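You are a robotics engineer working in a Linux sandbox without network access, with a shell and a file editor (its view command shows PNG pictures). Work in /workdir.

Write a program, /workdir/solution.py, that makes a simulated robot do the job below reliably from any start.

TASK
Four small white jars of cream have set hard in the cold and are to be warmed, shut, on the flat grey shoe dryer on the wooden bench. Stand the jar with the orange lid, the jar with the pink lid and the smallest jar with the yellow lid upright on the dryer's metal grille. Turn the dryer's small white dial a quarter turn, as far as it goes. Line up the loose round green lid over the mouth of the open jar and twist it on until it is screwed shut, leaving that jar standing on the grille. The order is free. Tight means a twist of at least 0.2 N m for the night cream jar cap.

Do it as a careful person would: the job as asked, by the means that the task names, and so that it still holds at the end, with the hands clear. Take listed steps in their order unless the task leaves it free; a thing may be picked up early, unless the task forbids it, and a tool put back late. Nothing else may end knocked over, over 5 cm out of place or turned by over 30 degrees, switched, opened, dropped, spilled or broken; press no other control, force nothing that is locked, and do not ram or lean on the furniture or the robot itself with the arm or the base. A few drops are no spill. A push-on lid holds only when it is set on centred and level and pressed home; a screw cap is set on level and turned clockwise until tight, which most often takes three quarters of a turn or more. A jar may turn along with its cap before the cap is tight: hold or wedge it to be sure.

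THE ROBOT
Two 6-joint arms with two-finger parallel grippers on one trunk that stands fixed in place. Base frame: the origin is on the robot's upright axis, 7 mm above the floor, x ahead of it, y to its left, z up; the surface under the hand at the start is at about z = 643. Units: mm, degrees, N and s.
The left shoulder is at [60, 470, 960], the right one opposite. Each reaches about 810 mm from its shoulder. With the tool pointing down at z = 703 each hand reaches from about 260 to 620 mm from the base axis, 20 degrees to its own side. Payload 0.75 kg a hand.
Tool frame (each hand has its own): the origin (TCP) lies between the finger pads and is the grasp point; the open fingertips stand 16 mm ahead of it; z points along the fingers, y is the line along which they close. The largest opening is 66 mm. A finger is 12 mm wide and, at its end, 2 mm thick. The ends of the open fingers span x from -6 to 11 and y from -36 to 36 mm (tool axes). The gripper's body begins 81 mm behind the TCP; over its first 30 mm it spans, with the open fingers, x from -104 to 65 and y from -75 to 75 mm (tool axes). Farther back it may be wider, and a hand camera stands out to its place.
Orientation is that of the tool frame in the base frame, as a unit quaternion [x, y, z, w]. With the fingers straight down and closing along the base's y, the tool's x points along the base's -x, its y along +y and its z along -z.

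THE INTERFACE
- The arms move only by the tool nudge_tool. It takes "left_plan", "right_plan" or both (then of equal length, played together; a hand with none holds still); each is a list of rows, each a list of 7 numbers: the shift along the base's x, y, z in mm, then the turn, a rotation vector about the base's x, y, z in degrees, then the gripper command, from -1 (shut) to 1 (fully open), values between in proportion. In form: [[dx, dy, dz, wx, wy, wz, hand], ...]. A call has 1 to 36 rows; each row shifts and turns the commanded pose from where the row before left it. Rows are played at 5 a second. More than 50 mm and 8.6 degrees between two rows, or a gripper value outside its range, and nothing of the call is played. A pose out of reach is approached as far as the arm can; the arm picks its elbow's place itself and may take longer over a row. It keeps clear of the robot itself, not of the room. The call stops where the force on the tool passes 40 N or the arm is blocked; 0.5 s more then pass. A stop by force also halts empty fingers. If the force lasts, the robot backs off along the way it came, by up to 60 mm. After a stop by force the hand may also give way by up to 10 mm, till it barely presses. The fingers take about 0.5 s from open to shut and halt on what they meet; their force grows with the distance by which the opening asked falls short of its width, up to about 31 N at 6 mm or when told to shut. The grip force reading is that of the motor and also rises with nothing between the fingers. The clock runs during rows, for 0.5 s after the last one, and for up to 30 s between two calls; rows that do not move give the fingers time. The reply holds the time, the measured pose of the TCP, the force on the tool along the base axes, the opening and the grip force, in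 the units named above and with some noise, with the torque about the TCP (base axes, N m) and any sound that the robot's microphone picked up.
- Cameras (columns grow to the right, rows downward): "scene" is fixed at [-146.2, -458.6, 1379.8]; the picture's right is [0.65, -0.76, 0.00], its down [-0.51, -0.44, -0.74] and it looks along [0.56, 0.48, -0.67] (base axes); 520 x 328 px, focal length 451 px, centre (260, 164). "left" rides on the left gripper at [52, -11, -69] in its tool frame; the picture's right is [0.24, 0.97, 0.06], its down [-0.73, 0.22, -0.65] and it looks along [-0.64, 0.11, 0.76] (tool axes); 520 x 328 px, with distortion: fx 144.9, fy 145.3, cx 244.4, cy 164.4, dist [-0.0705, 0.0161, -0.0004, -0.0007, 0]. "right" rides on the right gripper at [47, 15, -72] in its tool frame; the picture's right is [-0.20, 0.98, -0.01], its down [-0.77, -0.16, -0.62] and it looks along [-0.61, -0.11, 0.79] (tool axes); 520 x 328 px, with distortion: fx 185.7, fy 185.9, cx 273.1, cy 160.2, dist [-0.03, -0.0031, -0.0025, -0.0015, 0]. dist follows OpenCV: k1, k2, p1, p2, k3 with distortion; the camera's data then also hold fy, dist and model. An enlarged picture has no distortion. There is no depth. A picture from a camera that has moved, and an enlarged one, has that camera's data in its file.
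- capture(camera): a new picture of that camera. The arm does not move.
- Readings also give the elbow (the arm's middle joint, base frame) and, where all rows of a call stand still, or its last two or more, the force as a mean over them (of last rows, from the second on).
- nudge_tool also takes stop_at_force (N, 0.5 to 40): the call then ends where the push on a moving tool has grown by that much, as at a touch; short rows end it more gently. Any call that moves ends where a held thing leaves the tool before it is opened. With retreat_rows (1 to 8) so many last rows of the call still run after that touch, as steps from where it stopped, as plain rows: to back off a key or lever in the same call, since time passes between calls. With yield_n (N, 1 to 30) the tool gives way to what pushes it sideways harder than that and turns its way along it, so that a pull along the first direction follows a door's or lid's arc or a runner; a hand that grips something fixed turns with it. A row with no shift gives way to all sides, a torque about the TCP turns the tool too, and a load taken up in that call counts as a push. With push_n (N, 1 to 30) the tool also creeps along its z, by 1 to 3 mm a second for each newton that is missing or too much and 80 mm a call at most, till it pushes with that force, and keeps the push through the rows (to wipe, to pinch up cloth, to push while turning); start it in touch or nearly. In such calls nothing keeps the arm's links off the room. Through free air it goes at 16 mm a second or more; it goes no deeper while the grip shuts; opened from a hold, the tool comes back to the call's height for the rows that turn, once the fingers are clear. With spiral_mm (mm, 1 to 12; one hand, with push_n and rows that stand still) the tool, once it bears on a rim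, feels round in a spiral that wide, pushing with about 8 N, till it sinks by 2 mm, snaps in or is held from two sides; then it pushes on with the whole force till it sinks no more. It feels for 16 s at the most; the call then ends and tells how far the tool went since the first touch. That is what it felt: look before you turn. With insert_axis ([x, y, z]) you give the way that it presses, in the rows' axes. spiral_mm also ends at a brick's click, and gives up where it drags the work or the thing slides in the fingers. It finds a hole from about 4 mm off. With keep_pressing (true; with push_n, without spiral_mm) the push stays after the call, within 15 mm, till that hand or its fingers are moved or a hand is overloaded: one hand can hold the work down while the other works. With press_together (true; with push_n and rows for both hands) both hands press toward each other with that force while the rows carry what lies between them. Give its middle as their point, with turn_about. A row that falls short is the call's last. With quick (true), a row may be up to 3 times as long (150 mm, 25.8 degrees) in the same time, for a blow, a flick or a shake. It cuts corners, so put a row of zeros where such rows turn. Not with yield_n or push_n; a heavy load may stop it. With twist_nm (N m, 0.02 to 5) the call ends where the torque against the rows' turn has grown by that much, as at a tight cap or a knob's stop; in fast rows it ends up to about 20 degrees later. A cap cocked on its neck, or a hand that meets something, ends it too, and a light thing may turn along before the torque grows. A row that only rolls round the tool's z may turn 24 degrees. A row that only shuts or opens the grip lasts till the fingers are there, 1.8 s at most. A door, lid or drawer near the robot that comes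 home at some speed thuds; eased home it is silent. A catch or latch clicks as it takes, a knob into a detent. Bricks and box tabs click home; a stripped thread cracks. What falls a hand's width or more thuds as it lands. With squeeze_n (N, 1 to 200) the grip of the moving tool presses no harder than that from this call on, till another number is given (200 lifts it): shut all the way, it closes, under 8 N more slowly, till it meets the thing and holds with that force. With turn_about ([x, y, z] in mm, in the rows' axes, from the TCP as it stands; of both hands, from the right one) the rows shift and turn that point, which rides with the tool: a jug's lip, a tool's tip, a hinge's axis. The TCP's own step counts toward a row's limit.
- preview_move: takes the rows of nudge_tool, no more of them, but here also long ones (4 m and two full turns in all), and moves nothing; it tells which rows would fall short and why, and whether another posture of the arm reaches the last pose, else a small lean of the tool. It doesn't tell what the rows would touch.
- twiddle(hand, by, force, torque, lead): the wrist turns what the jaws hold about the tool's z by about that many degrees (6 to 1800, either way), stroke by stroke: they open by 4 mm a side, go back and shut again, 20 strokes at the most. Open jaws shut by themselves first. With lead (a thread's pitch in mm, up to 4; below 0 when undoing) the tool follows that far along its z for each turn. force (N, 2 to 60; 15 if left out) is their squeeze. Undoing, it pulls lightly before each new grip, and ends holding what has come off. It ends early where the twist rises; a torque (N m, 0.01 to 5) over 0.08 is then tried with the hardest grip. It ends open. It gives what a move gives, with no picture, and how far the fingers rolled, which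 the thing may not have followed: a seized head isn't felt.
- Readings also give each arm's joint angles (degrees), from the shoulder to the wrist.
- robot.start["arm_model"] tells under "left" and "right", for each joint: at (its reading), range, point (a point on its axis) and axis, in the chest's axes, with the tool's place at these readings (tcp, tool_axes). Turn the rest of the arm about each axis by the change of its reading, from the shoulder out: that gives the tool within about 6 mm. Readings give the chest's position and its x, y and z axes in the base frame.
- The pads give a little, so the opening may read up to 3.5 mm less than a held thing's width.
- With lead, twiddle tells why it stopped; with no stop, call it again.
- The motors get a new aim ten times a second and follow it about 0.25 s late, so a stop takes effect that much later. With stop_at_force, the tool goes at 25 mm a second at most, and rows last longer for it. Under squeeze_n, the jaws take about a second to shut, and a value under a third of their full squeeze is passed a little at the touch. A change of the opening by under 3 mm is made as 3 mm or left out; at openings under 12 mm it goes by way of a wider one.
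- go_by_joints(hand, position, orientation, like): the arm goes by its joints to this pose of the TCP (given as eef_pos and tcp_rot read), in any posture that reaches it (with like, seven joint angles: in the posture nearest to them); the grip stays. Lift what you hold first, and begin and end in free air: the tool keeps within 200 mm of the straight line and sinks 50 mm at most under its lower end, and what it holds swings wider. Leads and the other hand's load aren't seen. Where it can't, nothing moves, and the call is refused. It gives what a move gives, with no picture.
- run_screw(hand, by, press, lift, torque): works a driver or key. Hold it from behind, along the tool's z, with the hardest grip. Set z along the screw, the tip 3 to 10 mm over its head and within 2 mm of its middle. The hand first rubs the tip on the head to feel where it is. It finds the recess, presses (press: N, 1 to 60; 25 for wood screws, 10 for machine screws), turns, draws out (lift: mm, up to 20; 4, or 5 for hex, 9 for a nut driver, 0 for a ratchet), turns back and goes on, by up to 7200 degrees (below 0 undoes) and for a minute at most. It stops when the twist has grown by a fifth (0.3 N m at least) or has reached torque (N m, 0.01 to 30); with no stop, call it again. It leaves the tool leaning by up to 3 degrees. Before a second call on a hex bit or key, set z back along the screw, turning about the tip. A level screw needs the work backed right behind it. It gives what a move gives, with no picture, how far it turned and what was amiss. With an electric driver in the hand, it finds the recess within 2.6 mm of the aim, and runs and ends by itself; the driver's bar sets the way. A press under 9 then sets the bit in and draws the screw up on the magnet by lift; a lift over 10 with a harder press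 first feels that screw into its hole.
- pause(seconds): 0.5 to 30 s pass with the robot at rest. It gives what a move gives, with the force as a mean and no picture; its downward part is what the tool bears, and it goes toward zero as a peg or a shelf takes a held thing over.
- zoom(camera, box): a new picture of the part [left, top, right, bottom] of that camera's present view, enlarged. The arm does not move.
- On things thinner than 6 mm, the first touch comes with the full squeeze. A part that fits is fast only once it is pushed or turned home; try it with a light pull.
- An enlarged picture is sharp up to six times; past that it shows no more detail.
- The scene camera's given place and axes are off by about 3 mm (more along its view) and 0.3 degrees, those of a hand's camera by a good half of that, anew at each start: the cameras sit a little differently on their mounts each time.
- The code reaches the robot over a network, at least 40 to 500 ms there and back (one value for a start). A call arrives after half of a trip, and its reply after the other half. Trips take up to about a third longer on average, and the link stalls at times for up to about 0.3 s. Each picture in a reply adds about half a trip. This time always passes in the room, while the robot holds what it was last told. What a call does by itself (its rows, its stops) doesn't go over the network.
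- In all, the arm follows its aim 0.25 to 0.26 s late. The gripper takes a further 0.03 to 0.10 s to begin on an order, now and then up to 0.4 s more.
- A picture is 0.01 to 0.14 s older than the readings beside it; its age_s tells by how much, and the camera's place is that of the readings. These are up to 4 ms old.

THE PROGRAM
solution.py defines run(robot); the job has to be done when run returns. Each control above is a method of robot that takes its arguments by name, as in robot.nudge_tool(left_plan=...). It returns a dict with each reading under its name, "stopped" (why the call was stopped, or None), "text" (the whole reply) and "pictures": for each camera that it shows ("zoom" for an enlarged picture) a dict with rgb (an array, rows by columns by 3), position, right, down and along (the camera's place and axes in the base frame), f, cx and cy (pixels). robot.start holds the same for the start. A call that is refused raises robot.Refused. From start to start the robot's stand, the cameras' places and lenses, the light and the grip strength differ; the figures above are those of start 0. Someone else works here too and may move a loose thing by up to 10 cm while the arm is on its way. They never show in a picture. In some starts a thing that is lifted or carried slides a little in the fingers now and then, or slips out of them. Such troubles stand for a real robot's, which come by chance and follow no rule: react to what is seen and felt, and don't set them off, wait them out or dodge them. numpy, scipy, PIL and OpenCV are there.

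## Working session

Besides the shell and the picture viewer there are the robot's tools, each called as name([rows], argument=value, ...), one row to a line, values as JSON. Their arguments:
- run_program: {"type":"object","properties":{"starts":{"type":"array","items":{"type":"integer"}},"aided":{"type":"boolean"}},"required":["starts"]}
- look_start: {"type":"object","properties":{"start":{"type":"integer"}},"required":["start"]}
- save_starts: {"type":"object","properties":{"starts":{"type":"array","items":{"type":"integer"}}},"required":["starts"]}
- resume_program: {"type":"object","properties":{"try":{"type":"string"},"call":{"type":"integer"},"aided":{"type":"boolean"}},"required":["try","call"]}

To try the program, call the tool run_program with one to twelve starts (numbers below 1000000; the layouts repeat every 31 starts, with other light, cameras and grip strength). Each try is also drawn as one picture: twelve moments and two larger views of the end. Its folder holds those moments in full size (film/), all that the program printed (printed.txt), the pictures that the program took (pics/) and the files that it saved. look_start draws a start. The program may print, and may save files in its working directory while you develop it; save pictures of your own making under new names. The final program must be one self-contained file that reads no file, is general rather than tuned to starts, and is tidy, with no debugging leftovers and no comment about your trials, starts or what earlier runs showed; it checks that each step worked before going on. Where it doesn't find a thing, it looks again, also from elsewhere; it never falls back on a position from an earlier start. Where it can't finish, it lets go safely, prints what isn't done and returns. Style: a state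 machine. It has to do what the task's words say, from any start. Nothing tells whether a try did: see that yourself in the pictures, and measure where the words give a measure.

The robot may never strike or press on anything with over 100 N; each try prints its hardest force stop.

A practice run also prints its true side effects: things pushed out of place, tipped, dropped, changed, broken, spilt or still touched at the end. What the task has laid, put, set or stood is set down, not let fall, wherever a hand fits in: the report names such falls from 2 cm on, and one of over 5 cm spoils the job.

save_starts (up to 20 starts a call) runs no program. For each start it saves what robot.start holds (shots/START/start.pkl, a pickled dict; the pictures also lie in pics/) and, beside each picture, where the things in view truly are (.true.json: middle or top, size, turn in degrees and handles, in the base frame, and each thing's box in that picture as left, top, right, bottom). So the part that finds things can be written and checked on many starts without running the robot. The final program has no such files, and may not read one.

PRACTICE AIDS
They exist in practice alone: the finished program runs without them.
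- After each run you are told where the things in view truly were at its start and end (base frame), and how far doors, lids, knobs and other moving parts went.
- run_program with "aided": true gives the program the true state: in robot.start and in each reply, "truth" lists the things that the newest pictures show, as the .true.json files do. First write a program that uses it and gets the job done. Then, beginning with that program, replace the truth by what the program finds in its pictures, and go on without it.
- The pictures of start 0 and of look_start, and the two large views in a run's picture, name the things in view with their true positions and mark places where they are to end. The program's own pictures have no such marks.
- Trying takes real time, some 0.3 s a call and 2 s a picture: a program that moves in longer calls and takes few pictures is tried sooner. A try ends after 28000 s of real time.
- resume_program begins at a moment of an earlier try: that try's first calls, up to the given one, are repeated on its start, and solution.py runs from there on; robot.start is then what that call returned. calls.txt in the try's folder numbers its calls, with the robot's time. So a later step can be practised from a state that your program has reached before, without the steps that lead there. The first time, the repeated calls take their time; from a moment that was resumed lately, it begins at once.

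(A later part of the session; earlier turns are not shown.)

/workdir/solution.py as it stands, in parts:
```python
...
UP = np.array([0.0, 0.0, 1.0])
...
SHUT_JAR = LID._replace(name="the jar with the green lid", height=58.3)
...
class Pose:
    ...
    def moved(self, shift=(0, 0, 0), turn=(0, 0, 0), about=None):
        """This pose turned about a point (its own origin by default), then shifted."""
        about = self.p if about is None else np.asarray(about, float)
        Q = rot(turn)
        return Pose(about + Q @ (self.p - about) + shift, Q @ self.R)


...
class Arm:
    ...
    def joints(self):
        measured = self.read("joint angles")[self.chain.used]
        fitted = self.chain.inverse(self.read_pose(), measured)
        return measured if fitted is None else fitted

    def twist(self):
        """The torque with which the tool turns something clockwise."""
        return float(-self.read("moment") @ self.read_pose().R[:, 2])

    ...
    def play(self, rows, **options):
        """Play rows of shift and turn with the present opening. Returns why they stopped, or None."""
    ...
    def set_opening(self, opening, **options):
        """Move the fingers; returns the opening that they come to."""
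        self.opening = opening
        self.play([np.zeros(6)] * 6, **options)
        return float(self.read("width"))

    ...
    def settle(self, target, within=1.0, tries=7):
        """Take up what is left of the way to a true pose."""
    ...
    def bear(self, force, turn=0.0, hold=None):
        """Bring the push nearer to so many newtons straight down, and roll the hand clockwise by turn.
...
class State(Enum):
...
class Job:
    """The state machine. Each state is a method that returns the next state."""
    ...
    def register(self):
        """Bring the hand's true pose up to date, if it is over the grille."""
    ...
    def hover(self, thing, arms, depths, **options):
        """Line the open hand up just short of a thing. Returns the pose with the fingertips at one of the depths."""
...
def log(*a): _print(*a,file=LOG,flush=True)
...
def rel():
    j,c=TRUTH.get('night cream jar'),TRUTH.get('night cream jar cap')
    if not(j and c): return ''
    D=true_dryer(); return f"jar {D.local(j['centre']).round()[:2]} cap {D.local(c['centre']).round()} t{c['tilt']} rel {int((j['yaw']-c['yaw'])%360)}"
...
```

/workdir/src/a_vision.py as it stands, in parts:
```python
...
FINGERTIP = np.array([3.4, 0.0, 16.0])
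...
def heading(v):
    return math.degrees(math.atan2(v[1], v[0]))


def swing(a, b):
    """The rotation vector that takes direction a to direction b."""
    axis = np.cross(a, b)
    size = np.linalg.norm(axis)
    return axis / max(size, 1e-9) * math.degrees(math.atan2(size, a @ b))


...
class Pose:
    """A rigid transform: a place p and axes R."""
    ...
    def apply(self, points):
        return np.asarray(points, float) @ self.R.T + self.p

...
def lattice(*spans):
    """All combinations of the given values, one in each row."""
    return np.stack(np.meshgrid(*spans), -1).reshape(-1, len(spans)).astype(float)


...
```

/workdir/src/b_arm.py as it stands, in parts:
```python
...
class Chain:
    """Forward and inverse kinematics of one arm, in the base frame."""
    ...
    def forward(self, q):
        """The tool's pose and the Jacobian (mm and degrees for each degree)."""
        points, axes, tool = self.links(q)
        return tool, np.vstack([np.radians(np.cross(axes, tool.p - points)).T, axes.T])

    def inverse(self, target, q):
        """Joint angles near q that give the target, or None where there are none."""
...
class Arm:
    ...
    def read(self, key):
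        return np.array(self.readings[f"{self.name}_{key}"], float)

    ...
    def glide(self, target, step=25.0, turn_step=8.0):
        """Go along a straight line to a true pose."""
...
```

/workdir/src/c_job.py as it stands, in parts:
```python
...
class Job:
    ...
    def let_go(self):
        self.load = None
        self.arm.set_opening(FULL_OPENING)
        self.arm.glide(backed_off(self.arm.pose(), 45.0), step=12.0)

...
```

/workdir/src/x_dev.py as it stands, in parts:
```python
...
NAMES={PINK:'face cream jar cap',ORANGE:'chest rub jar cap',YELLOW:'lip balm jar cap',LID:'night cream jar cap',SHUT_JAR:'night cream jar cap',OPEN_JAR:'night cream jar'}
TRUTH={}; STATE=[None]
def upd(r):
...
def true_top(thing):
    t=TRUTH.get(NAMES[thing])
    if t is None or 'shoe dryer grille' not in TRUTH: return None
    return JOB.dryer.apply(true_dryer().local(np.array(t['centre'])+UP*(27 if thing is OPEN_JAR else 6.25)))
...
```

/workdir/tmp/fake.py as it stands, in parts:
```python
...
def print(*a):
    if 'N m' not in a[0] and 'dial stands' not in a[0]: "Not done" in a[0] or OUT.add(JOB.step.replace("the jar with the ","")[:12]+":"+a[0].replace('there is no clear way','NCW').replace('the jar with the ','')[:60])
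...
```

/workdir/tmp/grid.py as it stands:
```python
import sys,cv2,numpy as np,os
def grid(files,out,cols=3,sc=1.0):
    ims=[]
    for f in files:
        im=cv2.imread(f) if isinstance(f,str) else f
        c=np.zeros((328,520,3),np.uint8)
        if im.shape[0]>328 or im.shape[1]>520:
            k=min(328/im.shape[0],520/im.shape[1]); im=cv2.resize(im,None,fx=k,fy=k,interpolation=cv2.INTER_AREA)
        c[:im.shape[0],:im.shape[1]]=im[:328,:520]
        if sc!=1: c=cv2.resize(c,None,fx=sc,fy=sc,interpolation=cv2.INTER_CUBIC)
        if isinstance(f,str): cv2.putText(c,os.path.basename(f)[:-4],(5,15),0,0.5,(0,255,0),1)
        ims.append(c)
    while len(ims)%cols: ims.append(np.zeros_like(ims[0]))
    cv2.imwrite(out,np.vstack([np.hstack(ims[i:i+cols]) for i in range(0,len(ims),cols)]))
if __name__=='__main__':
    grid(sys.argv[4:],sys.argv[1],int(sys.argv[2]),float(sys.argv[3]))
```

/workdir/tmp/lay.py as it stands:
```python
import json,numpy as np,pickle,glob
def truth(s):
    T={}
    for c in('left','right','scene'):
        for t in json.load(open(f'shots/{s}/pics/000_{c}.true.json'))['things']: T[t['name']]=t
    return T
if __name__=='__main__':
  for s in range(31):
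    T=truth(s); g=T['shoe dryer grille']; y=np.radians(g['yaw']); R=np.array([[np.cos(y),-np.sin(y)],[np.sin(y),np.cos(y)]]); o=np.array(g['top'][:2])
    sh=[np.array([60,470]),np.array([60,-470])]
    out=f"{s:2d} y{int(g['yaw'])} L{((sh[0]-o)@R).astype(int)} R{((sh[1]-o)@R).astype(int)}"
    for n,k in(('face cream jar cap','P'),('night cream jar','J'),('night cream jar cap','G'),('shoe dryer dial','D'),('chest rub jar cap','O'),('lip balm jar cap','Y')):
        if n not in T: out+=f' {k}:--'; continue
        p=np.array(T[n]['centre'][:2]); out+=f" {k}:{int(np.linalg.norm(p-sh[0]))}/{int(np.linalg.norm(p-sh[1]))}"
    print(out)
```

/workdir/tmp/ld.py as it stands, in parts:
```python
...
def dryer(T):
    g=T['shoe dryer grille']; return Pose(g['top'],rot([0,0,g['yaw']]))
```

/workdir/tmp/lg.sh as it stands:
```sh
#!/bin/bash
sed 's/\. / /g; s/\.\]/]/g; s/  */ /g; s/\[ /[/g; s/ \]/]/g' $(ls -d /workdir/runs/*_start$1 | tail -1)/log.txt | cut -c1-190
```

```bash
cd /workdir && cat tmp/ld.py && cat > tmp/reach2.py <<'E'
from ld import *
out=[]
for s in range(31):
    T=truth(s); D=dryer(T); j=D.apply([-80,-95,25.])
    g=D.apply(lattice([-105,105],[-120,120],[25.]))
    r=[]
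    for sh in ([60,470,960.],[60,-470,960.]):
        r+= [np.linalg.norm(j-sh), np.linalg.norm(g-sh,axis=1).min()]
    print(s,j.round()[:2],'yaw',round(heading(D.R[:,0])),'L %d (%d) R %d (%d)'%tuple(r))
E
cd tmp && python3 reach2.py
```

```text
import sys,json,cv2,pickle,glob,numpy as np
sys.path.insert(0,'/workdir/src'); sys.path.insert(0,'/workdir/tmp')
from a_vision import *
from lay import truth
from grid import grid
np.set_printoptions(precision=1,suppress=True,linewidth=170)
def pic(path):
    j=json.load(open(path+'.json')); j['rgb']=cv2.imread(path+'.png')[...,::-1].copy(); return View(j)
def dryer(T):
    g=T['shoe dryer grille']; return Pose(g['top'],rot([0,0,g['yaw']]))Traceback (most recent call last):
  File "/workdir/tmp/reach2.py", line 4, in <module>
    T=truth(s); D=dryer(T); j=D.apply([-80,-95,25.])
  File "/workdir/tmp/lay.py", line 5, in truth
    for t in json.load(open(f'shots/{s}/pics/000_{c}.true.json'))['things']: T[t['name']]=t
                       ~~~~^^^^^^^^^^^^^^^^^^^^^^^^^^^^^^^^^^^^^
FileNotFoundError: [Errno 2] No such file or directory: 'shots/0/pics/000_left.true.json'
```

```bash
cd /workdir && for d in runs/019* runs/020* runs/021*; do echo "$d: $(grep -B2 '== SCREW' $d/log.txt | head -0) eng $(awk '/== SCREW/{print last} /rel /{last=$NF}' $d/log.txt | tr '\n' ' ') end $(tail -1 $d/log.txt | awk '{print $NF}') $(grep 'took a twist' $d/log.txt | awk '{print $8}' | tr '\n' ' ') grip $(grep -m1 'shut' $d/log.txt | awk '{print $NF}')"; done; ls; ls runs | head -40 | tr '\n' ' '
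```

```text
runs/019_start0:  eng  end 7  grip 31.2
runs/019_start2:  eng 252  end 157 0.33  grip 22.1
runs/020_start0:  eng 260  end 167 0.41  grip 31.4
runs/020_start10:  eng  end 1  grip 30.7
runs/020_start5:  eng 234  end 133 0.43  grip 27.5
runs/020_start6:  eng 257  end 179 0.29  grip 33.0
runs/021_start10:  eng 259  end 157 0.33  grip 31.2
runs/021_start13:  eng 231  end 345 0.16 0.33  grip 30.7
runs/021_start18:  eng 250  end 154 0.31  grip 24.9
runs/021_start20:  eng 229  end 134 0.17 0.10 0.19  grip 24.5
runs/021_start36:  eng 247  end 150 0.37  grip 33.2
__pycache__
pics
runs
shots
solution.py
src
start0
tmp
004_start0 005_start0 005_start5 005_start8 006_start8 007_start5 007_start8 008_start5 009_start5 010_start5 011_start5 012_start5 013_start5 014_start5 015_start0 016_start0 017_start2 018_start2 019_start0 019_start2 020_start0 020_start10 020_start5 020_start6 021_start10 021_start13 021_start18 021_start20 021_start36 
```

```bash
cd /workdir && python3 tmp/reach2.py; bash tmp/lg.sh 13 | sed -n '/== SCREW/,/== PUT_BACK/p' | grep -E 'bear|>>|==' | cut -c1-130
```

```text
0 [390.  20.] yaw -85 L 608 (576) R 638 (504)
1 [387.  37.] yaw -83 L 594 (563) R 649 (516)
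2 [384. -41.] yaw -89 L 651 (619) R 590 (457)
3 [324. -13.] yaw -86 L 599 (569) R 578 (439)
4 [385. -22.] yaw -93 L 637 (605) R 603 (460)
5 [387. 598.] yaw -47 L 418 (391) R 1139 (1038)
6 [ 539. -311.] yaw -129 L 944 (913) R 554 (414)
7 [ 530. -131.] yaw -91 L 796 (762) R 622 (519)
8 [ 594. -317.] yaw -130 L 977 (947) R 600 (457)
9 [ 484. -178.] yaw -93 L 808 (775) R 565 (466)
10 [ 542. -102.] yaw -88 L 782 (749) R 648 (548)
11 [ 556. -156.] yaw -89 L 830 (797) R 630 (542)
12 [ 552. -249.] yaw -129 L 900 (870) R 585 (433)
13 [336. 678.] yaw -40 L 414 (389) R 1202 (1110)
14 [347. -11.] yaw -84 L 608 (578) R 590 (457)
15 [ 495. -260.] yaw -96 L 880 (846) R 536 (455)
16 [ 596. -474.] yaw -139 L 1108 (1079) R 581 (454)
17 [ 471. -216.] yaw -87 L 833 (800) R 536 (464)
18 [328. -80.] yaw -95 L 657 (625) R 530 (389)
19 [ 514. -177.] yaw -96 L 823 (789) R 588 (483)
20 [ 464. -160.] yaw -89 L 783 (750) R 560 (464)
21 [380. -63.] yaw -94 L 667 (635) R 572 (435)
22 [ 561. -467.] yaw -131 L 1086 (1055) R 550 (443)
23 [ 548. -336.] yaw -130 L 968 (938) R 554 (417)
24 [348.  18.] yaw -86 L 588 (558) R 617 (476)
25 [364. -58.] yaw -88 L 653 (622) R 563 (434)
26 [411.  -3.] yaw -88 L 636 (604) R 631 (497)
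27 [ 541. -327.] yaw -130 L 958 (928) R 552 (414)
28 [353.   4.] yaw -86 L 600 (570) R 607 (469)
29 [371. -63.] yaw -90 L 663 (631) R 566 (436)
30 [411. -11.] yaw -90 L 642 (610) R 626 (489)
== SCREW call 55 t 63.9 cpu 2
 bear 12 [-79 -89 49] F [-3 -1 12] tw 0.06 jar [-82 -87] cap [-83 -86 57] t7 rel 257
 bear 12 [-81 -90 49] F [-0 1 10] tw 0.11 jar [-84 -87] cap [-85 -86 57] t7 rel 284
 bear 12 [-82 -90 49] F [2 1 10] tw -0.02 jar [-84 -88] cap [-85 -86 57] t8 rel 312
 bear 12 [-84 -89 48] F [4 4 11] tw 0.06 jar [-84 -88] cap [-86 -86 57] t8 rel 340
 bear 12 [-85 -87 48] F [-2 -1 12] tw 0.04 jar [-86 -87] cap [-86 -85 57] t7 rel 5
 bear 12 [-85 -86 48] F [4 4 10] tw -0.01 jar [-87 -86] cap [-87 -85 57] t6 rel 31
 bear 12 [-85 -85 47] F [-2 -0 12] tw 0.02 jar [-87 -85] cap [-87 -85 56] t5 rel 54
 bear 12 [-84 -84 47] F [-3 0 12] tw 0.07 jar [-87 -85] cap [-86 -84 56] t4 rel 83
 bear 0 [-83 -85 47] F [-3 -3 6] tw -0.04 jar [-86 -85] cap [-85 -85 56] t4 rel 83
== TIGHTEN call 66 t 84.2 cpu 2
 bear 10 [-89 -89 62] F [4 3 6] tw -0.03 jar [-86 -85] cap [-86 -85 54] t0 rel 84
 bear 20 [-89 -93 60] F [1 2 7] tw 0.04 [0.1 -0.1 -0.2] jar [-86 -85] cap [-86 -85 54] t0 rel 84
 bear 30 [-89 -93 59] F [1 2 19] tw -0.06 [0.1 -0.2 -0.1] jar [-86 -85] cap [-86 -85 54] t0 rel 84
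 bear 32 [-90 -93 59] F [6 8 25] tw 0.17 [-0.1 -0.4 -0.3] jar [-86 -85] cap [-86 -85 54] t0 rel 96
 bear 32 [-91 -94 59] F [-1 6 28] tw 0.19 [-0.3 -0.4 -0.2] jar [-86 -88] cap [-86 -88 54] t0 rel 110
 bear 32 [-91 -95 59] F [6 12 31] tw 0.10 [-0.3 -0.4 -0.3] jar [-84 -89] cap [-84 -89 54] t0 rel 122
 bear 32 [-91 -95 58] F [3 10 30] tw 0.01 [-0.2 -0.4 -0.4] jar [-83 -92] cap [-83 -92 54] t0 rel 136
 bear 32 [-89 -97 58] F [6 12 28] tw 0.00 [-0.1 -0.1 -0.4] jar [-82 -95] cap [-82 -95 54] t0 rel 151
 bear 32 [-88 -98 58] F [3 7 30] tw 0.18 [0.2 -0.1 -0.6] jar [-81 -98] cap [-81 -98 53] t0 rel 166
 bear 32 [-88 -99 58] F [8 9 28] tw 0.10 [0.3 0.2 -0.5] jar [-80 -100] cap [-80 -100 53] t0 rel 182
 bear 32 [-87 -100 58] F [9 5 31] tw 0.02 [0.4 0.4 -0.6] jar [-81 -104] cap [-81 -104 53] t0 rel 197
 bear 32 [-88 -102 57] F [3 -2 31] tw 0.07 [0.5 0.6 -0.2] jar [-83 -106] cap [-83 -106 53] t0 rel 208
 bear 32 [-88 -102 57] F [5 -2 34] tw 0.12 [0.4 0.8 0] jar [-85 -108] cap [-85 -108 53] t0 rel 219
 bear 32 [-89 -103 57] F [9 -1 35] tw 0.06 [0.5 0.6 0.1] jar [-88 -109] cap [-88 -109 53] t1 rel 230
 bear 32 [-90 -103 57] F [6 -4 36] tw 0.19 [0.5 0.6 0] jar [-90 -109] cap [-90 -108 53] t1 rel 241
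 bear 32 [-92 -102 57] F [4 -5 37] tw 0.08 [0.3 0.3 0.3] jar [-95 -108] cap [-94 -107 53] t1 rel 250
 bear 32 [-93 -102 57] F [-1 -6 34] tw 0.27 [0.3 0.2 0.4] jar [-97 -106] cap [-97 -106 53] t2 rel 260
 bear 32 [-95 -100 57] F [-1 -5 33] tw 0.10 [-0.1 0.5 0.3] jar [-100 -103] cap [-100 -103 53] t2 rel 269
 bear 32 [-96 -99 57] F [-4 -4 33] tw 0.10 [-0.2 0.1 0.4] jar [-102 -101] cap [-102 -100 53] t2 rel 278
 bear 32 [-97 -98 57] F [-8 -4 30] tw 0.19 [-0.2 -0.2 0.3] jar [-103 -98] cap [-103 -98 53] t2 rel 288
 bear 32 [-97 -97 57] F [-7 -2 30] tw 0.03 [-0.4 -0.1 0.2] jar [-103 -95] cap [-103 -94 52] t1 rel 298
 bear 32 [-97 -96 57] F [-7 -2 32] tw 0.16 [-0.4 -0.2 0.1] jar [-103 -93] cap [-102 -92 52] t1 rel 308
 bear 32 [-97 -96 57] F [-7 1 33] tw 0.21 [-0.4 -0.4 0] jar [-102 -90] cap [-101 -90 52] t1 rel 320
 bear 0 [-94 -94 57] F [-5 -1 14] tw -0.03 jar [-99 -89] cap [-99 -88 52] t1 rel 321
 bear -5 [-91 -94 57] F [-6 -6 4] tw 0.03 jar [-98 -87] cap [-98 -87 52] t0 rel 320
>> the lid took a twist of 0.16 N m
>> TIGHTEN: the lid is not surely tight
== RECOVER call 110 t 155.0 cpu 3
== FIND_LID call 112 t 159.2 cpu 3
== TIGHTEN call 112 t 159.2 cpu 3
 bear 10 [-100 -92 57] F [3 2 6] tw -0.07 jar [-98 -87] cap [-98 -87 52] t0 rel 320
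 bear 20 [-101 -92 56] F [1 2 15] tw 0.00 [-0.1 0.3 -0.2] jar [-98 -87] cap [-98 -87 52] t0 rel 321
 bear 30 [-101 -92 56] F [7 7 22] tw 0.04 [-0.1 0.3 -0.3] jar [-98 -87] cap [-98 -87 52] t0 rel 321
 bear 32 [-102 -94 56] F [2 4 22] tw 0.21 [-0.1 -0.3 0.1] jar [-97 -89] cap [-97 -89 52] t0 rel 330
 bear 32 [-102 -94 56] F [7 9 31] tw 0.27 [-0.4 -0.1 -0.4] jar [-97 -91] cap [-97 -91 51] t0 rel 340
 bear 32 [-102 -96 56] F [1 6 30] tw 0.31 [-0.3 -0.3 -0.2] jar [-96 -94] cap [-96 -94 51] t0 rel 342
 bear 32 [-103 -97 56] F [1 7 34] tw 0.22 [-0.5 0 -0.2] jar [-97 -96] cap [-97 -96 51] t0 rel 344
 bear 32 [-103 -97 56] F [-1 5 31] tw 0.37 [-0.5 0.2 -0.5] jar [-96 -97] cap [-96 -97 51] t0 rel 344
 bear 32 [-101 -98 56] F [3 6 32] tw 0.38 [-0.2 -0 -0.3] jar [-96 -100] cap [-96 -100 51] t0 rel 345
 bear 32 [-101 -99 56] F [2 6 31] tw 0.36 [-0 -0.1 -0.2] jar [-97 -102] cap [-97 -102 51] t0 rel 344
 bear 32 [-101 -100 56] F [6 6 32] tw 0.23 [0.1 0.3 -0.4] jar [-97 -104] cap [-97 -104 51] t0 rel 344
 bear 32 [-101 -100 56] F [-1 -0 32] tw 0.33 [0 0.4 -0.1] jar [-99 -104] cap [-99 -104 51] t0 rel 345
 bear 32 [-103 -101 56] F [6 4 34] tw 0.21 [-0 0.4 -0.2] jar [-102 -105] cap [-102 -105 51] t0 rel 344
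 bear 32 [-104 -101 56] F [-0 1 32] tw 0.37 [-0.1 0.3 -0.2] jar [-105 -105] cap [-105 -105 51] t0 rel 345
 bear 32 [-106 -100 56] F [2 1 32] tw 0.32 [-0.1 -0.1 0] jar [-108 -105] cap [-108 -104 51] t0 rel 344
 bear 0 [-106 -100 56] F [-11 -7 16] tw 0.10 jar [-108 -104] cap [-108 -104 52] t1 rel 344
 bear -5 [-105 -99 56] F [-6 -5 2] tw 0.06 jar [-108 -102] cap [-108 -102 52] t0 rel 344
>> the lid took a twist of 0.33 N m
== PUT_BACK call 148 t 216.4 cpu 3
```

```bash
cd /workdir && cat > tmp/raw.py <<'E'
import sys,pickle,numpy as np
exec(open('src/a_vision.py').read()); exec(open('src/b_arm.py').read())
np.set_printoptions(precision=2,suppress=True,linewidth=170)
def load(d):
    S=pickle.load(open(f'runs/{d}/snap.pkl','rb')); r=S['start']
    chest = Pose(r["chest position"], np.array(r["chest axes"]).T)
    C={n:Chain(r['arm_model'][n],chest) for n in('left','right')}
    rows=[]
    for name,st,p,R,q,F,M in S['raw']:
        c=C[name]; a=c.inverse(Pose(p,R),q)
        if a is None: continue
        T,J=c.forward(q); tau=F@np.degrees(J[:3])/1000+M@J[3:]
        rows.append((name,st,q,a-q,tau,F,M,T,c))
    return rows
if __name__=='__main__':
  for d in sys.argv[1:]:
    rows=load(d); nm=[r[0] for r in rows if r[1]=='TIGHTEN'][0]
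    for sel in (['TIGHTEN'],['TAKE_LID','SET_LID','TAKE_JAR','STAND_JAR']):
        R=[r for r in rows if r[0]==nm and r[1] in sel]
        E=np.array([r[3] for r in R]); T=np.array([r[4] for r in R])
        s=''
        for j in range(6):
            A=np.c_[E[:,j],np.ones(len(E))]; x=np.linalg.lstsq(A,-T[:,j],rcond=None)[0]
            s+=' | k%.2f o%.2f r%.2f s%.2f'%(x[0],x[1],(A@x+T[:,j]).std(),E[:,j].std())
        print(d[4:],sel[0][:3],len(R),s)
E
python3 tmp/raw.py 021_start20 021_start13 021_start10 021_start18 021_start36
```

```text
start20 TIG 155  | k1.56 o-0.80 r0.69 s0.65 | k3.04 o3.22 r3.04 s2.48 | k0.97 o3.72 r5.44 s1.29 | k-0.14 o-0.20 r0.41 s0.69 | k0.09 o0.33 r2.06 s1.51 | k0.07 o0.00 r0.10 s0.80
start20 TAK 163  | k0.34 o0.07 r0.37 s0.44 | k-0.06 o-0.59 r1.28 s1.41 | k1.40 o-0.92 r4.03 s1.33 | k0.00 o-0.00 r0.12 s0.73 | k-0.04 o-0.48 r3.13 s1.46 | k-0.00 o0.01 r0.04 s0.77
start13 TIG 68  | k2.38 o0.58 r0.45 s0.36 | k3.35 o0.39 r1.28 s1.71 | k6.86 o-1.90 r1.86 s0.58 | k0.59 o-0.11 r0.22 s0.42 | k1.57 o2.42 r1.02 s0.47 | k0.13 o0.00 r0.08 s0.69
start13 TAK 116  | k1.00 o-0.03 r0.34 s0.20 | k0.77 o-0.39 r1.81 s1.18 | k7.49 o-1.38 r2.46 s0.47 | k-0.01 o0.00 r0.13 s0.39 | k0.28 o-0.63 r2.66 s0.41 | k0.01 o0.01 r0.05 s0.46
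start10 TIG 42  | k0.06 o-0.26 r1.11 s1.30 | k1.93 o2.42 r4.61 s3.08 | k-0.46 o3.60 r5.16 s4.23 | k0.08 o-0.17 r0.28 s2.98 | k0.39 o0.69 r2.52 s3.99 | k0.01 o0.09 r0.16 s1.62
start10 TAK 212  | k-0.01 o-0.16 r0.50 s2.15 | k0.09 o-0.76 r2.10 s3.58 | k0.32 o-1.62 r3.71 s2.89 | k0.00 o-0.03 r0.14 s6.19 | k-0.31 o-1.13 r2.50 s1.71 | k-0.00 o-0.01 r0.05 s6.00
start18 TIG 33  | k1.87 o-0.43 r0.39 s0.23 | k3.54 o4.43 r2.22 s2.23 | k9.63 o-5.41 r2.44 s0.55 | k0.37 o0.03 r0.27 s0.37 | k2.98 o2.97 r1.38 s0.45 | k0.18 o-0.03 r0.09 s0.56
start18 TAK 72  | k0.68 o0.05 r0.43 s0.27 | k1.11 o0.20 r1.64 s1.18 | k6.28 o-2.55 r2.30 s0.48 | k-0.04 o0.02 r0.13 s0.44 | k-0.65 o-1.25 r2.21 s0.39 | k0.00 o0.01 r0.06 s0.54
start36 TIG 26  | k2.74 o0.70 r0.35 s0.11 | k3.54 o2.55 r1.58 s1.78 | k6.50 o-2.28 r2.09 s0.73 | k0.30 o-0.17 r0.14 s0.27 | k1.96 o1.59 r1.06 s0.39 | k0.18 o0.06 r0.08 s0.77
start36 TAK 90  | k0.74 o0.17 r0.39 s0.20 | k1.68 o0.92 r2.51 s1.20 | k5.58 o-1.75 r2.46 s0.55 | k-0.00 o0.09 r0.37 s1.63 | k0.04 o-0.67 r2.20 s0.44 | k0.01 o0.03 r0.09 s1.78
```

```bash
cd /workdir && cat > tmp/raw2.py <<'E'
from raw import *
d=sys.argv[1]; a,b=int(sys.argv[2]),int(sys.argv[3])
R=[r for r in load(d) if r[1]=='TIGHTEN']
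i0=[i for i,r in enumerate(R) if r[5][2]>15][0]
z0=R[i0-3][7].R[:,2]
for r in R[i0+a:i0+b]:
    n,st,q,e,tau,F,M,T,c=r
    print('F %5.1f %5.1f %5.1f M %5.2f %5.2f %5.2f'%(*F@T.R,*M@T.R),'e',e,'tilt',(swing(z0,T.R[:,2])@T.R)[:2].round(1),'q6 %d'%q[5])
E
PYTHONPATH=tmp python3 tmp/raw2.py 021_start20 -7 24; echo; PYTHONPATH=tmp python3 tmp/raw2.py 021_start36 -5 16
```

```text
Traceback (most recent call last):
  File "/workdir/tmp/raw2.py", line 1, in <module>
    from raw import *
  File "/workdir/tmp/raw.py", line 2, in <module>
    exec(open('src/a_vision.py').read()); exec(open('src/b_arm.py').read())
    ~~~~^^^^^^^^^^^^^^^^^^^^^^^^^^^^^^^^
  File "<string>", line 13, in <module>
ModuleNotFoundError: No module named 'cv2'
Traceback (most recent call last):
  File "/workdir/tmp/raw2.py", line 1, in <module>
    from raw import *
  File "/workdir/tmp/raw.py", line 2, in <module>
    exec(open('src/a_vision.py').read()); exec(open('src/b_arm.py').read())
    ~~~~^^^^^^^^^^^^^^^^^^^^^^^^^^^^^^^^
  File "<string>", line 13, in <module>
ModuleNotFoundError: No module named 'cv2'
```

```bash
cd /workdir && python3 tmp/raw2.py 021_start20 -7 24; echo; python3 tmp/raw2.py 021_start36 -5 16
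```

```text
F   3.6  -2.6  -4.2 M -0.14 -0.40  0.01 e [ 0.35  0.51 -0.44 -0.69 -0.69  1.  ] tilt [0.2 0.5] q6 -151
F   3.9  -0.7  -5.1 M -0.12 -0.39  0.04 e [ 0.54  0.52 -0.3  -0.49 -0.7   1.07] tilt [-0.2  0.4] q6 -151
F  -1.8   0.3  -3.6 M -0.02  0.19 -0.10 e [ 0.61  0.52 -0.29 -0.5  -0.55  0.92] tilt [0.1 0.4] q6 -151
F   4.4  -1.8  -4.1 M -0.25 -0.36 -0.04 e [ 0.65  0.52 -0.42 -0.61 -0.35  1.01] tilt [0.2 0.4] q6 -151
F  -3.6   1.9  -2.9 M  0.12  0.13  0.03 e [ 0.77  0.5  -0.5  -0.9  -0.44  0.99] tilt [0. 0.] q6 -151
F  12.3  -4.1 -10.5 M  0.01 -0.37  0.10 e [ 0.73  0.97 -0.35 -0.78 -0.18  0.99] tilt [-0.1 -0. ] q6 -151
F  -2.4   2.6 -12.4 M  0.56  0.42  0.10 e [ 0.7   1.71 -0.21 -0.7  -0.03  0.8 ] tilt [-0.1  0.1] q6 -151
F  13.9  -5.2 -24.3 M  0.38  0.18  0.09 e [ 0.69  3.11  0.57 -0.67  0.07  0.79] tilt [-0.1  0.1] q6 -151
F  18.0 -12.7 -29.0 M  0.19 -0.29  0.08 e [ 0.54  3.65  0.68 -0.6   0.29  1.04] tilt [-0.   0.2] q6 -136
F   4.6  -5.6 -27.0 M  0.51  0.17 -0.12 e [ 0.44  3.73  0.57 -0.73  0.47  2.28] tilt [0.2 0.2] q6 -123
F   1.8  -6.4 -30.0 M  0.83  0.08 -0.17 e [-0.01  4.08  0.7  -0.62  0.37  1.72] tilt [-0.   0.2] q6 -107
F  -2.0 -16.6 -30.0 M  0.14  0.01 -0.25 e [-0.29  4.26  0.57 -0.63  0.57  2.1 ] tilt [0.1 0.1] q6 -92
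F  -6.8 -20.6 -31.1 M -0.08  0.01 -0.23 e [-0.44  4.3   0.56 -0.55  0.6   2.  ] tilt [0.2 0.1] q6 -77
F  -0.5   1.2 -30.1 M  0.47 -0.33 -0.20 e [-0.4   4.29  0.34 -0.23  0.54  1.97] tilt [0.2 0.4] q6 -62
F  -1.4  -0.3 -33.3 M  0.07 -0.38 -0.18 e [-0.31  4.46  0.38  0.2   0.41  1.25] tilt [0.4 0.6] q6 -47
F   0.8  -1.0 -33.5 M -0.09 -0.20 -0.29 e [-0.07  4.37  0.34  0.18  0.26  1.63] tilt [0.3 0.5] q6 -32
F  -8.5  -4.2 -33.1 M -0.59  0.06 -0.26 e [0.01 4.21 0.36 0.36 0.05 1.33] tilt [0.5 0.5] q6 -17
F   5.0  -1.3 -34.4 M -0.73 -0.12 -0.12 e [-0.06  4.06  0.24  0.49 -0.4   0.74] tilt [0.6 0.6] q6 -1
F   9.1  -2.5 -32.8 M -0.50  0.23 -0.20 e [-0.21  3.93  0.11  0.35 -0.52  0.87] tilt [0.6 0.5] q6 13
F  15.4  -7.9 -31.0 M -0.65  0.09 -0.12 e [-0.34  3.88  0.27 -0.08 -0.77  0.72] tilt [0.4 0.5] q6 28
F   8.8  -4.8 -31.8 M -0.64  0.41 -0.08 e [-0.53  3.88  0.83 -0.31 -1.11  0.72] tilt [0.5 0.4] q6 43
F   9.3  -7.9 -32.1 M -0.29  0.46 -0.17 e [-0.64  3.96  0.96 -0.56 -1.25  0.81] tilt [0.5 0.3] q6 58
F   4.4  -2.1 -32.5 M -0.09  0.26 -0.22 e [-0.73  4.03  1.03 -0.67 -0.91  1.46] tilt [0.2 0. ] q6 72
F   4.4  -3.8 -31.6 M -0.49  0.35 -0.05 e [-0.79  3.98  1.2  -0.5  -0.94  0.91] tilt [ 0.2 -0.3] q6 88
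F   5.6   5.9 -30.7 M -0.10  0.02 -0.17 e [-0.62  4.14  1.1  -0.5  -0.71  1.51] tilt [ 0.  -0.3] q6 102
F   0.1  -5.0 -31.0 M -0.50  0.18 -0.21 e [-0.34  4.19  1.17 -0.66 -0.69  1.82] tilt [ 0.1 -0.2] q6 117
F  -4.6  -5.5 -33.4 M -0.50  0.70 -0.16 e [-0.26  4.21  1.48 -0.28 -0.97  1.61] tilt [-0.  -0.6] q6 132
F  -0.7  -1.7 -33.2 M -0.21  0.59 -0.30 e [-0.06  4.19  1.38 -0.4  -0.89  2.21] tilt [-0.1 -0.4] q6 147
F   2.6  -0.6 -16.2 M  0.08 -0.31 -0.10 e [-0.    1.55  0.14 -0.54 -1.17  1.12] tilt [ 0.1 -0.4] q6 148
F  -2.3  -2.0  -2.1 M  0.14 -0.43 -0.05 e [ 0.41 -0.48 -0.03 -0.52 -1.26  0.8 ] tilt [-0.1 -0.2] q6 148
F  -0.2  -2.3   9.0 M -0.31  0.31  0.02 e [ 0.36 -2.33 -0.17 -0.42 -0.93  0.76] tilt [ 0.1 -0.7] q6 148

F  -1.6   2.7   7.9 M -0.07 -0.18  0.05 e [-0.25 -1.91  0.02  0.   -1.1  -0.58] tilt [-0.2  0.1] q6 149
F  -1.2   1.3   8.6 M -0.01 -0.13  0.05 e [-0.28 -1.79  0.09  0.08 -1.14 -0.67] tilt [-0.1  0.2] q6 149
F  -5.2   1.9  -5.0 M -0.22 -0.38 -0.00 e [-0.02  0.13  0.21 -0.11 -1.2  -0.31] tilt [0. 0.] q6 149
F  -1.1  -0.9  -3.9 M -0.10 -0.07 -0.04 e [-0.32 -0.01  0.43  0.59 -0.92 -1.16] tilt [ 0.3 -0.4] q6 150
F  -3.2   1.3 -13.8 M  0.04  0.12 -0.01 e [-0.2   0.79  0.96  0.27 -0.93 -0.9 ] tilt [ 0.1 -0.4] q6 150
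F   8.0  -4.4 -25.1 M -0.21 -0.22 -0.13 e [-0.15  1.72  1.43  0.09 -0.78 -0.6 ] tilt [ 0.1 -0.2] q6 150
F  -1.0  -0.5 -22.9 M  0.35  0.48 -0.20 e [-0.04  2.02  1.59 -0.01 -0.77 -0.85] tilt [ 0.  -0.3] q6 135
F   2.4  -6.2 -25.6 M  0.36  0.24 -0.10 e [-0.15  2.5   1.87  0.34 -0.71 -1.26] tilt [ 0.1 -0.5] q6 120
F  -0.6  -0.6 -29.9 M  0.89  0.31 -0.29 e [-0.11  2.82  1.93  0.23 -0.81 -1.78] tilt [-0.2 -0.5] q6 106
F  -1.3  -1.1 -33.6 M  0.90  0.09 -0.36 e [-0.03  2.91  1.99  0.34 -0.86 -2.41] tilt [-0.4 -0.5] q6 91
F  -4.5  -9.2 -35.3 M  0.20  0.07 -0.41 e [-0.02  2.86  1.78  0.37 -0.53 -2.78] tilt [-0.2 -0.4] q6 77
F  -4.9  -3.6 -33.3 M  0.59 -0.01 -0.42 e [ 0.02  2.67  1.5   0.18 -0.41 -2.18] tilt [-0.2 -0.2] q6 61
F  -6.9  -4.8 -31.2 M  0.51 -0.06 -0.47 e [-0.07  2.5   1.51  0.13 -0.3  -2.6 ] tilt [-0.2 -0.2] q6 47
F  -7.7  -3.7 -31.5 M  0.13  0.18 -0.34 e [-0.15  2.52  1.4   0.08 -0.16 -2.23] tilt [-0.2 -0.2] q6 31
F  -7.1  -2.0 -32.1 M  0.20 -0.07 -0.28 e [-0.22  2.54  1.25  0.02 -0.01 -2.44] tilt [-0.2 -0.2] q6 16
F  -0.5  -2.1 -30.1 M  0.14 -0.49 -0.37 e [-0.25  2.5   1.15 -0.19 -0.04 -2.05] tilt [-0.2  0. ] q6 1
F  -4.3   0.4 -30.8 M -0.10 -0.39 -0.32 e [-0.19  2.57  1.25 -0.38 -0.19 -1.6 ] tilt [-0.   0.2] q6 -13
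F  -0.4  -1.4 -31.3 M -0.29 -0.37 -0.38 e [-0.14  2.68  1.17 -0.45 -0.51 -1.8 ] tilt [0.1 0.4] q6 -28
F  10.7  -5.9 -13.9 M -0.19 -0.39 -0.18 e [-0.2   0.95  0.27 -0.28 -0.8  -0.85] tilt [0.2 0.7] q6 -29
F  10.0  -6.9  -6.1 M -0.02 -0.05 -0.14 e [-0.19 -0.04 -0.1  -0.27 -0.87 -0.49] tilt [0.2 0.7] q6 -29
F   1.9  -2.1   9.5 M -0.16 -0.45 -0.10 e [-0.25 -1.71 -0.16 -0.2  -0.33 -0.61] tilt [0.2 0.8] q6 -29
```

```bash
cd /workdir && cat > tmp/yaw.py <<'E'
import pickle,sys
for d in sys.argv[1:]:
    D=pickle.load(open(f'runs/{d}/data.pkl','rb')); last=None; s=''
    for e in D:
        j,c=e['truth'].get('night cream jar'),e['truth'].get('night cream jar cap')
        if j and c and (k:=(round(j['yaw']),round(c['yaw'])))!=last: s+=' '+str(k); last=k
    print(d,s)
print(j,c)
E
python3 tmp/yaw.py 021_start20 021_start36 021_start18 021_start13; cat runs/021_start20/printed.txt | cut -c1-200 | head -30; ls runs/021_start20
```

```text
021_start20  (-179, -179) (-179, -50) (179, -50) (163, 69) (-87, 140) (-9, -143) (-86, 140) (124, -9) (-172, 54)
021_start36  (-137, -137) (-137, -136) (-137, -26) (-138, -25) (-161, 95) (65, -85)
021_start18  (175, 175) (175, -80) (170, -80) (152, 39) (13, -141)
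021_start13  (-130, -130) (-130, -131) (-130, -6) (-131, -2) (-158, 118) (139, 179) (-15, 0)
{'name': 'night cream jar', 'centre': [310.0, 690.0, 733.0], 'size': [54.0, 51.0, 54.0], 'yaw': -15.0, 'tilt': 0, 'foot_top_z': [706.0, 760.0]} {'name': 'night cream jar cap', 'centre': [310.0, 690.0, 758.0], 'size': [56.0, 56.0, 13.0], 'yaw': 0.0, 'tilt': 0, 'foot_top_z': [751.0, 764.0]}
the lid took a twist of 0.17 N m
TIGHTEN: the lid is not surely tight
the lid took a twist of 0.10 N m
TIGHTEN: the lid is not surely tight
TIGHTEN: stopped in row 3 (right hand): the force on the tool passed its limit at 40 N (the readings are from after the stop); the commanded pose is now the measured one
TIGHTEN: stopped in row 2 (right hand): the force on the tool passed its limit at 40 N (the readings are from after the stop); the commanded pose is now the measured one
the lid took a twist of 0.19 N m
TIGHTEN: the lid is not surely tight
TAKE_JAR: the jar with the orange lid is not to be seen
TAKE_JAR: the jar with the orange lid is not to be seen
TAKE_JAR: the jar with the orange lid is not to be seen
TAKE_JAR: the jar with the orange lid is not to be seen
TAKE_JAR: the jar with the orange lid is not to be seen
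TAKE_JAR: there is no clear way to bring a hand there
TAKE_JAR: there is no clear way to bring a hand there
TAKE_JAR: there is no clear way to bring a hand there
TAKE_JAR: there is no clear way to bring a hand there
TAKE_JAR: there is no clear way to bring a hand there
RECOVER: a pose is out of reach
the dial stands at 90 degrees
Not done: screw the green lid on tight
Not done: stand the jar with the orange lid on the grille
Not done: stand the jar with the yellow lid on the grille
calls.txt
data.pkl
film
film.png
log.txt
pics
printed.txt
snap.pkl
solution.py
```

```bash
cd /workdir && cat tmp/rs.sh tmp/mk.sh tmp/lg.sh; cat > tmp/x1.py <<'E'
def tighten(self):
    pose = self.hover(SHUT_JAR, self.arms, (0.0,), leans=(0,), roll=150.0)
    arm=self.arm
    arm.set_opening(46.0)
    def e6():
        q=arm.joints(); return (arm.chain.inverse(arm.aim,q)-q)[5]
    def roll(n,by,**k):
        z=arm.aim.R[:,2]; return arm.play([np.r_[0,0,0,z*by]]*n,**k)
    s=''
    for i in range(20):
        roll(5,3.); s+=' %.2f/%.1f'%(arm.twist(),e6())
    log('free cw',s); s=''
    for i in range(20):
        roll(5,-3.); s+=' %.2f/%.1f'%(arm.twist(),e6())
    log('free ccw',s)
    for nm in (0.02,0.05,0.1):
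        q=arm.joints()[5]; r=roll(10,3.,twist_nm=nm); log('free',nm,r and r[:60],arm.joints()[5]-q); roll(10,(q-arm.joints()[5])/10)
    self.register()
    arm.settle(pose.moved(UP * 2.0), 0.6)
    arm.bear(10.0)
    posture = arm.joints()
    for force in (20.0, 30.0,32.):
        arm.bear(force, hold=posture)
    for nm in (0.1,0.15,0.2,0.25,0.3,0.35):
        q=arm.joints()[5]
        if q>120: break
        r=roll(15,3.,twist_nm=nm); log('press',nm,r and r[:20],'%.0f tw %.2f'%(arm.joints()[5]-q,arm.twist()),rel())
        log('     ',arm.readings['text'][:300] if r else '')
        arm.bear(32.,0 if r else -1.5,posture)
    return State.END
Job.tighten=tighten
E
bash tmp/rs.sh 021_start20 65 TIGHTEN "$(cat tmp/x1.py)"; tail -5 solution.py
```

```text
#!/bin/bash
cd /workdir; echo "RESUME=('$1',($2,'$3'))" > tmp/r.py; [ -n "$4" ] && echo "$4" >> tmp/r.py; bash tmp/mk.sh tmp/r.py
#!/bin/bash
cd /workdir; cat src/a_vision.py src/b_arm.py src/c_job.py > solution.py
[ "$1" != final ] && cat src/x_dev.py $1 >> solution.py
python3 -m py_compile solution.py
#!/bin/bash
sed 's/\. / /g; s/\.\]/]/g; s/  */ /g; s/\[ /[/g; s/ \]/]/g' $(ls -d /workdir/runs/*_start$1 | tail -1)/log.txt | cut -c1-190
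        r=roll(15,3.,twist_nm=nm); log('press',nm,r and r[:20],'%.0f tw %.2f'%(arm.joints()[5]-q,arm.twist()),rel())
        log('     ',arm.readings['text'][:300] if r else '')
        arm.bear(32.,0 if r else -1.5,posture)
    return State.END
Job.tighten=tighten
```

resume_program(try="021_start20", call=65, aided=true)

```text
start 20: the program crashed; ended at 74 s after 1 calls; force stops 0; side effects: none; picture: runs/022_start20/film.png
truly, at the start (base frame, mm): chest rub jar middle [445.0, -526.0, 677.0], turned 176.0 degrees; shoe dryer grille top [560.0, -238.0, 701.0], turned -89.0 degrees; face cream jar middle [448.0, -41.0, 676.0], turned -179.0 degrees; shoe dryer dial middle [453.0, -425.0, 751.0], turned to 0.0 degrees (shut 0.0, open 90.0); night cream jar middle [464.0, -160.0, 728.0], turned -179.0 degrees; face cream jar cap middle [448.0, -41.0, 698.0], turned -179.0 degrees; shoe polisher switch middle [477.0, -709.0, 741.0], slid to -0.0 (shut 0.0, open 12.0); night cream jar cap middle [467.0, -330.0, 707.0], turned -179.0 degrees; polisher brush middle [557.0, -882.0, 786.0], turned to -0.0 degrees (shut 0.0, open 360.0); shoe polisher middle [555.0, -808.0, 751.0], turned -89.0 degrees; chest rub jar cap middle [445.0, -526.0, 700.0], turned 176.0 degrees; shoe dryer middle [561.0, -273.0, 696.0], turned -89.0 degrees
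truly, at the end (base frame, mm): chest rub jar middle [445.0, -526.0, 677.0], turned 176.0 degrees; shoe dryer grille top [560.0, -238.0, 701.0], turned -89.0 degrees; face cream jar middle [448.0, -41.0, 676.0], turned -179.0 degrees; shoe dryer dial middle [453.0, -425.0, 751.0], turned to 0.0 degrees (shut 0.0, open 90.0); night cream jar middle [461.0, -152.0, 728.0], turned 163.0 degrees; night cream jar cap middle [461.0, -152.0, 753.0], turned 69.0 degrees; face cream jar cap middle [448.0, -41.0, 698.0], turned -179.0 degrees; shoe dryer middle [561.0, -273.0, 696.0], turned -89.0 degrees; rubber duck middle [688.0, -43.0, 689.0], turned 163.0 degrees; chest rub jar cap middle [445.0, -526.0, 700.0], turned 176.0 degrees; lip balm jar cap middle [554.0, -544.0, 678.0], turned -175.0 degrees
truly, parts that move: shoe dryer dial turns from 0 (shut) to 90 (open) degrees: 0 at the start, 0 to 0 on the way, 0 at the end; shoe polisher switch slides from 0 (shut) to 12 (open) mm: -0 at the start, -0 to -0 on the way, -0 at the end; polisher brush turns from 0 (shut) to 360 (open) degrees: -0 at the start, -0 to -0 on the way, -0 at the end
Traceback (most recent call last):
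  File "solution.py", line 1547, in run
    try: JOB.run()
         ~~~~~~~^^
  File "solution.py", line 899, in run
    state = getattr(self, state.name.lower())()
  File "solution.py", line 1552, in tighten
    pose = self.hover(SHUT_JAR, self.arms, (0.0,), leans=(0,), roll=150.0)
  File "solution.py", line 1205, in hover
    self.travel(backed_off(pose, 62.0))
    ~~~~~~~~~~~^^^^^^^^^^^^^^^^^^^^^^^^
  File "solution.py", line 993, in travel
    arm.glide(high[0], step=15.0)
    ~~~~~~~~~^^^^^^^^^^^^^^^^^^^^
  File "solution.py", line 1488, in f
    r=old(*a,**k); after(r,*a,**k); return r
  File "solution.py", line 699, in glide
    stopped = self.follow(self.line([start.moved(shift * k / count, turn * k / count) for k in range(1, count + 1)]))
  File "solution.py", line 683, in follow
    return self.aim_through(start, aims, 49.0, **options)
           ~~~~~~~~~~~~~~~~^^^^^^^^^^^^^^^^^^^^^^^^^^^^^^
  File "solution.py", line 670, in aim_through
    return self.play(rows, **options)
           ~~~~~~~~~^^^^^^^^^^^^^^^^^
  File "solution.py", line 1488, in f
    r=old(*a,**k); after(r,*a,**k); return r
                   ~~~~~^^^^^^^^^^
  File "solution.py", line 1527, in <lambda>
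    hook(Arm,'play',lambda r,s,*a,**k: r or RAW.append((s.name,STATE[0].name,s.aim.p,s.aim.R,s.joints(),s.read('force'),s.read('moment'))))
                                                               ^^^^^^^^^^^^^
AttributeError: 'NoneType' object has no attribute 'name'
```

```bash
cd /workdir && sed -i 's/STATE=\[None\]/STATE=[State.SURVEY]/' src/x_dev.py && bash tmp/rs.sh 021_start20 65 TIGHTEN "$(cat tmp/x1.py)"
```

```text
(no output)
```

resume_program(try="021_start20", call=65, aided=true)

```text
start 20: the program ran to its end; ended at 225 s after 80 calls; force stops 0; side effects: cap of jar is still touched; picture: runs/023_start20/film.png
truly, at the start (base frame, mm): chest rub jar middle [445.0, -526.0, 677.0], turned 176.0 degrees; shoe dryer grille top [560.0, -238.0, 701.0], turned -89.0 degrees; face cream jar middle [448.0, -41.0, 676.0], turned -179.0 degrees; shoe dryer dial middle [453.0, -425.0, 751.0], turned to 0.0 degrees (shut 0.0, open 90.0); night cream jar middle [464.0, -160.0, 728.0], turned -179.0 degrees; face cream jar cap middle [448.0, -41.0, 698.0], turned -179.0 degrees; shoe polisher switch middle [477.0, -709.0, 741.0], slid to -0.0 (shut 0.0, open 12.0); night cream jar cap middle [467.0, -330.0, 707.0], turned -179.0 degrees; polisher brush middle [557.0, -882.0, 786.0], turned to -0.0 degrees (shut 0.0, open 360.0); shoe polisher middle [555.0, -808.0, 751.0], turned -89.0 degrees; chest rub jar cap middle [445.0, -526.0, 700.0], turned 176.0 degrees; shoe dryer middle [561.0, -273.0, 696.0], turned -89.0 degrees
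truly, at the end (base frame, mm): shoe dryer grille top [560.0, -238.0, 701.0], turned -89.0 degrees; face cream jar middle [448.0, -41.0, 676.0], turned -179.0 degrees; shoe dryer dial middle [453.0, -425.0, 751.0], turned to 0.0 degrees (shut 0.0, open 90.0); night cream jar middle [456.0, -168.0, 728.0], turned 102.0 degrees; night cream jar cap middle [456.0, -168.0, 753.0], turned -28.0 degrees; face cream jar cap middle [448.0, -41.0, 698.0], turned -179.0 degrees; shoe dryer middle [561.0, -273.0, 696.0], turned -89.0 degrees; rubber duck middle [688.0, -43.0, 689.0], turned 163.0 degrees; lip balm jar cap middle [554.0, -544.0, 678.0], turned -175.0 degrees
truly, parts that move: shoe dryer dial turns from 0 (shut) to 90 (open) degrees: 0 at the start, 0 to 0 on the way, 0 at the end; shoe polisher switch slides from 0 (shut) to 12 (open) mm: -0 at the start, -0 to -0 on the way, -0 at the end; polisher brush turns from 0 (shut) to 360 (open) degrees: -0 at the start, -0 to -0 on the way, -0 at the end
```

```bash
cd /workdir && cat $(ls -d runs/*_start20 | tail -1)/log.txt | cut -c1-330
```

```text
  plan right [-85. -96.  77.] lean 0 q [  40.   45.   77.   -4.   58. -151.] gap 61.0
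  correct [-1.8  0.  -0.9] [-0.1 -0.4  0.3]
  measure greenJ [-87.6 -99.   55.7] err [ 0.1 -1.5 -2.5]
  measure greenJ [-87.5 -99.   57.3] err [ 0.2 -1.5 -1. ]
free cw  0.11/1.2 -0.08/0.9 -0.01/0.6 0.09/0.9 0.09/0.9 -0.05/0.3 0.04/0.2 -0.02/0.2 0.09/0.5 -0.04/0.2 -0.05/0.1 -0.02/0.3 0.01/0.1 0.00/0.4 0.08/0.5 -0.01/0.4 -0.04/0.7 0.04/1.2 0.06/1.2 -0.03/1.4
free ccw  0.04/0.8 -0.00/1.0 -0.03/0.5 -0.05/-0.1 -0.00/0.0 -0.06/-0.3 -0.09/-0.2 -0.04/0.1 -0.07/-0.2 -0.07/-0.1 -0.09/-0.4 -0.11/-0.4 0.01/0.1 -0.05/-0.5 -0.11/-0.2 -0.02/0.7 -0.08/0.1 -0.13/0.6 -0.09/0.3 0.02/0.8
free 0.02 None 29.53826283671701
free 0.05 None 29.577697719527933
free 0.1 None 29.728900733092914
  correct [ 0.9 -0.1  0.1] [-0.2  0.  -0.4]
  bear 10 [-87. -99.  59.] F [11.  9. 10.] tw -0.08  jar [ -86. -115.] cap [ -86. -115.   54.] t0 rel 336
  bear 20 [-87. -99.  59.] F [ 4.  3. 14.] tw -0.08 [-0.  0.  0.] jar [ -86. -115.] cap [ -86. -115.   54.] t0 rel 336
  bear 30 [-87. -99.  59.] F [ 7.  6. 23.] tw -0.06 [ 0.  -0.1 -0.2] jar [ -86. -115.] cap [ -86. -115.   54.] t0 rel 337
  bear 32 [-86. -99.  59.] F [10.  8. 27.] tw -0.13 [-0.  -0.1 -0.2] jar [ -86. -115.] cap [ -86. -115.   54.] t0 rel 337
press 0.1 None 45 tw 0.10 jar [ -89. -113.] cap [ -89. -113.   53.] t1 rel 16
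      
  bear 32 [ -79. -102.   59.] F [-9. -8. 28.] tw -0.15 [-0.1 -0.6 -0.1] jar [ -89. -113.] cap [ -89. -113.   53.] t1 rel 16
press 0.15 None 44 tw 0.11 jar [ -97. -110.] cap [ -97. -110.   53.] t1 rel 44
      
  bear 32 [ -81. -109.   58.] F [ 2.  4. 31.] tw -0.12 [ 0.6 -0.6 -0.1] jar [ -97. -110.] cap [ -97. -110.   53.] t1 rel 44
press 0.2 None 44 tw 0.08 jar [ -99. -105.] cap [ -98. -105.   53.] t0 rel 79
      
  bear 32 [ -85. -115.   58.] F [-7.  0. 35.] tw -0.21 [0.9 0.  0.2] jar [ -98. -105.] cap [ -98. -105.   53.] t0 rel 78
press 0.25 None 44 tw 0.01 jar [ -92. -101.] cap [ -92. -101.   52.] t0 rel 111
      
  bear 32 [ -88. -116.   57.] F [-2.  8. 35.] tw -0.17 [0.9 0.3 0.5] jar [ -92. -101.] cap [ -92. -101.   52.] t0 rel 111
press 0.3 None 43 tw 0.24 jar [ -84. -100.] cap [ -84. -100.   52.] t1 rel 129
      
  bear 32 [ -91. -115.   57.] F [-4.  6. 33.] tw -0.15 [0.8 0.4 0.3] jar [ -83. -100.] cap [ -84. -100.   52.] t1 rel 129
press 0.35 None 44 tw 0.21 jar [ -72. -103.] cap [ -72. -103.   52.] t0 rel 130
      
  bear 32 [ -88. -109.   57.] F [-11.  -4.  29.] tw -0.14 [ 0.3 -0.   0.3] jar [ -72. -103.] cap [ -72. -103.   52.] t0 rel 130
end call 145 t 225.1 cpu 1 jar [ -72. -103.] cap [ -72. -103.   52.] t0 rel 130
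```

```bash
cd /workdir && cat > tmp/x1.py <<'E'
def tighten(self):
  for opening in (46.,36.):
    pose = self.hover(SHUT_JAR, self.arms, (0.0,), leans=(0,), roll=150.0)
    arm=self.arm
    pose=pose.moved(true_top(SHUT_JAR)-self.places[SHUT_JAR])
    arm.set_opening(opening)
    def roll(n,by,**k):
        z=arm.aim.R[:,2]; return arm.play([np.r_[0,0,0,z*by]]*n,**k)
    self.register()
    arm.settle(pose.moved(UP * 2.0), 0.6)
    log('tilt',swing(arm.pose().R[:,2],-UP))
    arm.bear(10.0)
    posture = arm.joints()
    for force in (20.0, 30.0,32.):
        arm.bear(force, hold=posture)
    for nm in (0.1,0.1,0.15,0.2,0.25,0.3,0.35,0.3,0.25):
        q=arm.joints()[5]
        if q>120: break
        r=roll(15,3.,twist_nm=nm); log('press',nm,r and r[:20],'%.0f tw %.2f'%(arm.joints()[5]-q,arm.twist()),rel())
        if r: log('     ',arm.readings['text'][:200])
        arm.bear(32.,0 if r else -1.,posture)
        if r: arm.bear(32.,0,posture)
    for force in (0.0, -5.0): arm.bear(force)
    self.places[SHUT_JAR] = arm.pose().apply(FINGERTIP)
    arm.glide(arm.pose().moved(UP * 12.0), step=6.0)
    self.let_go()
  return State.END
Job.tighten=tighten
E
bash tmp/rs.sh 021_start20 65 TIGHTEN "$(cat tmp/x1.py)"
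```

```text
(no output)
```

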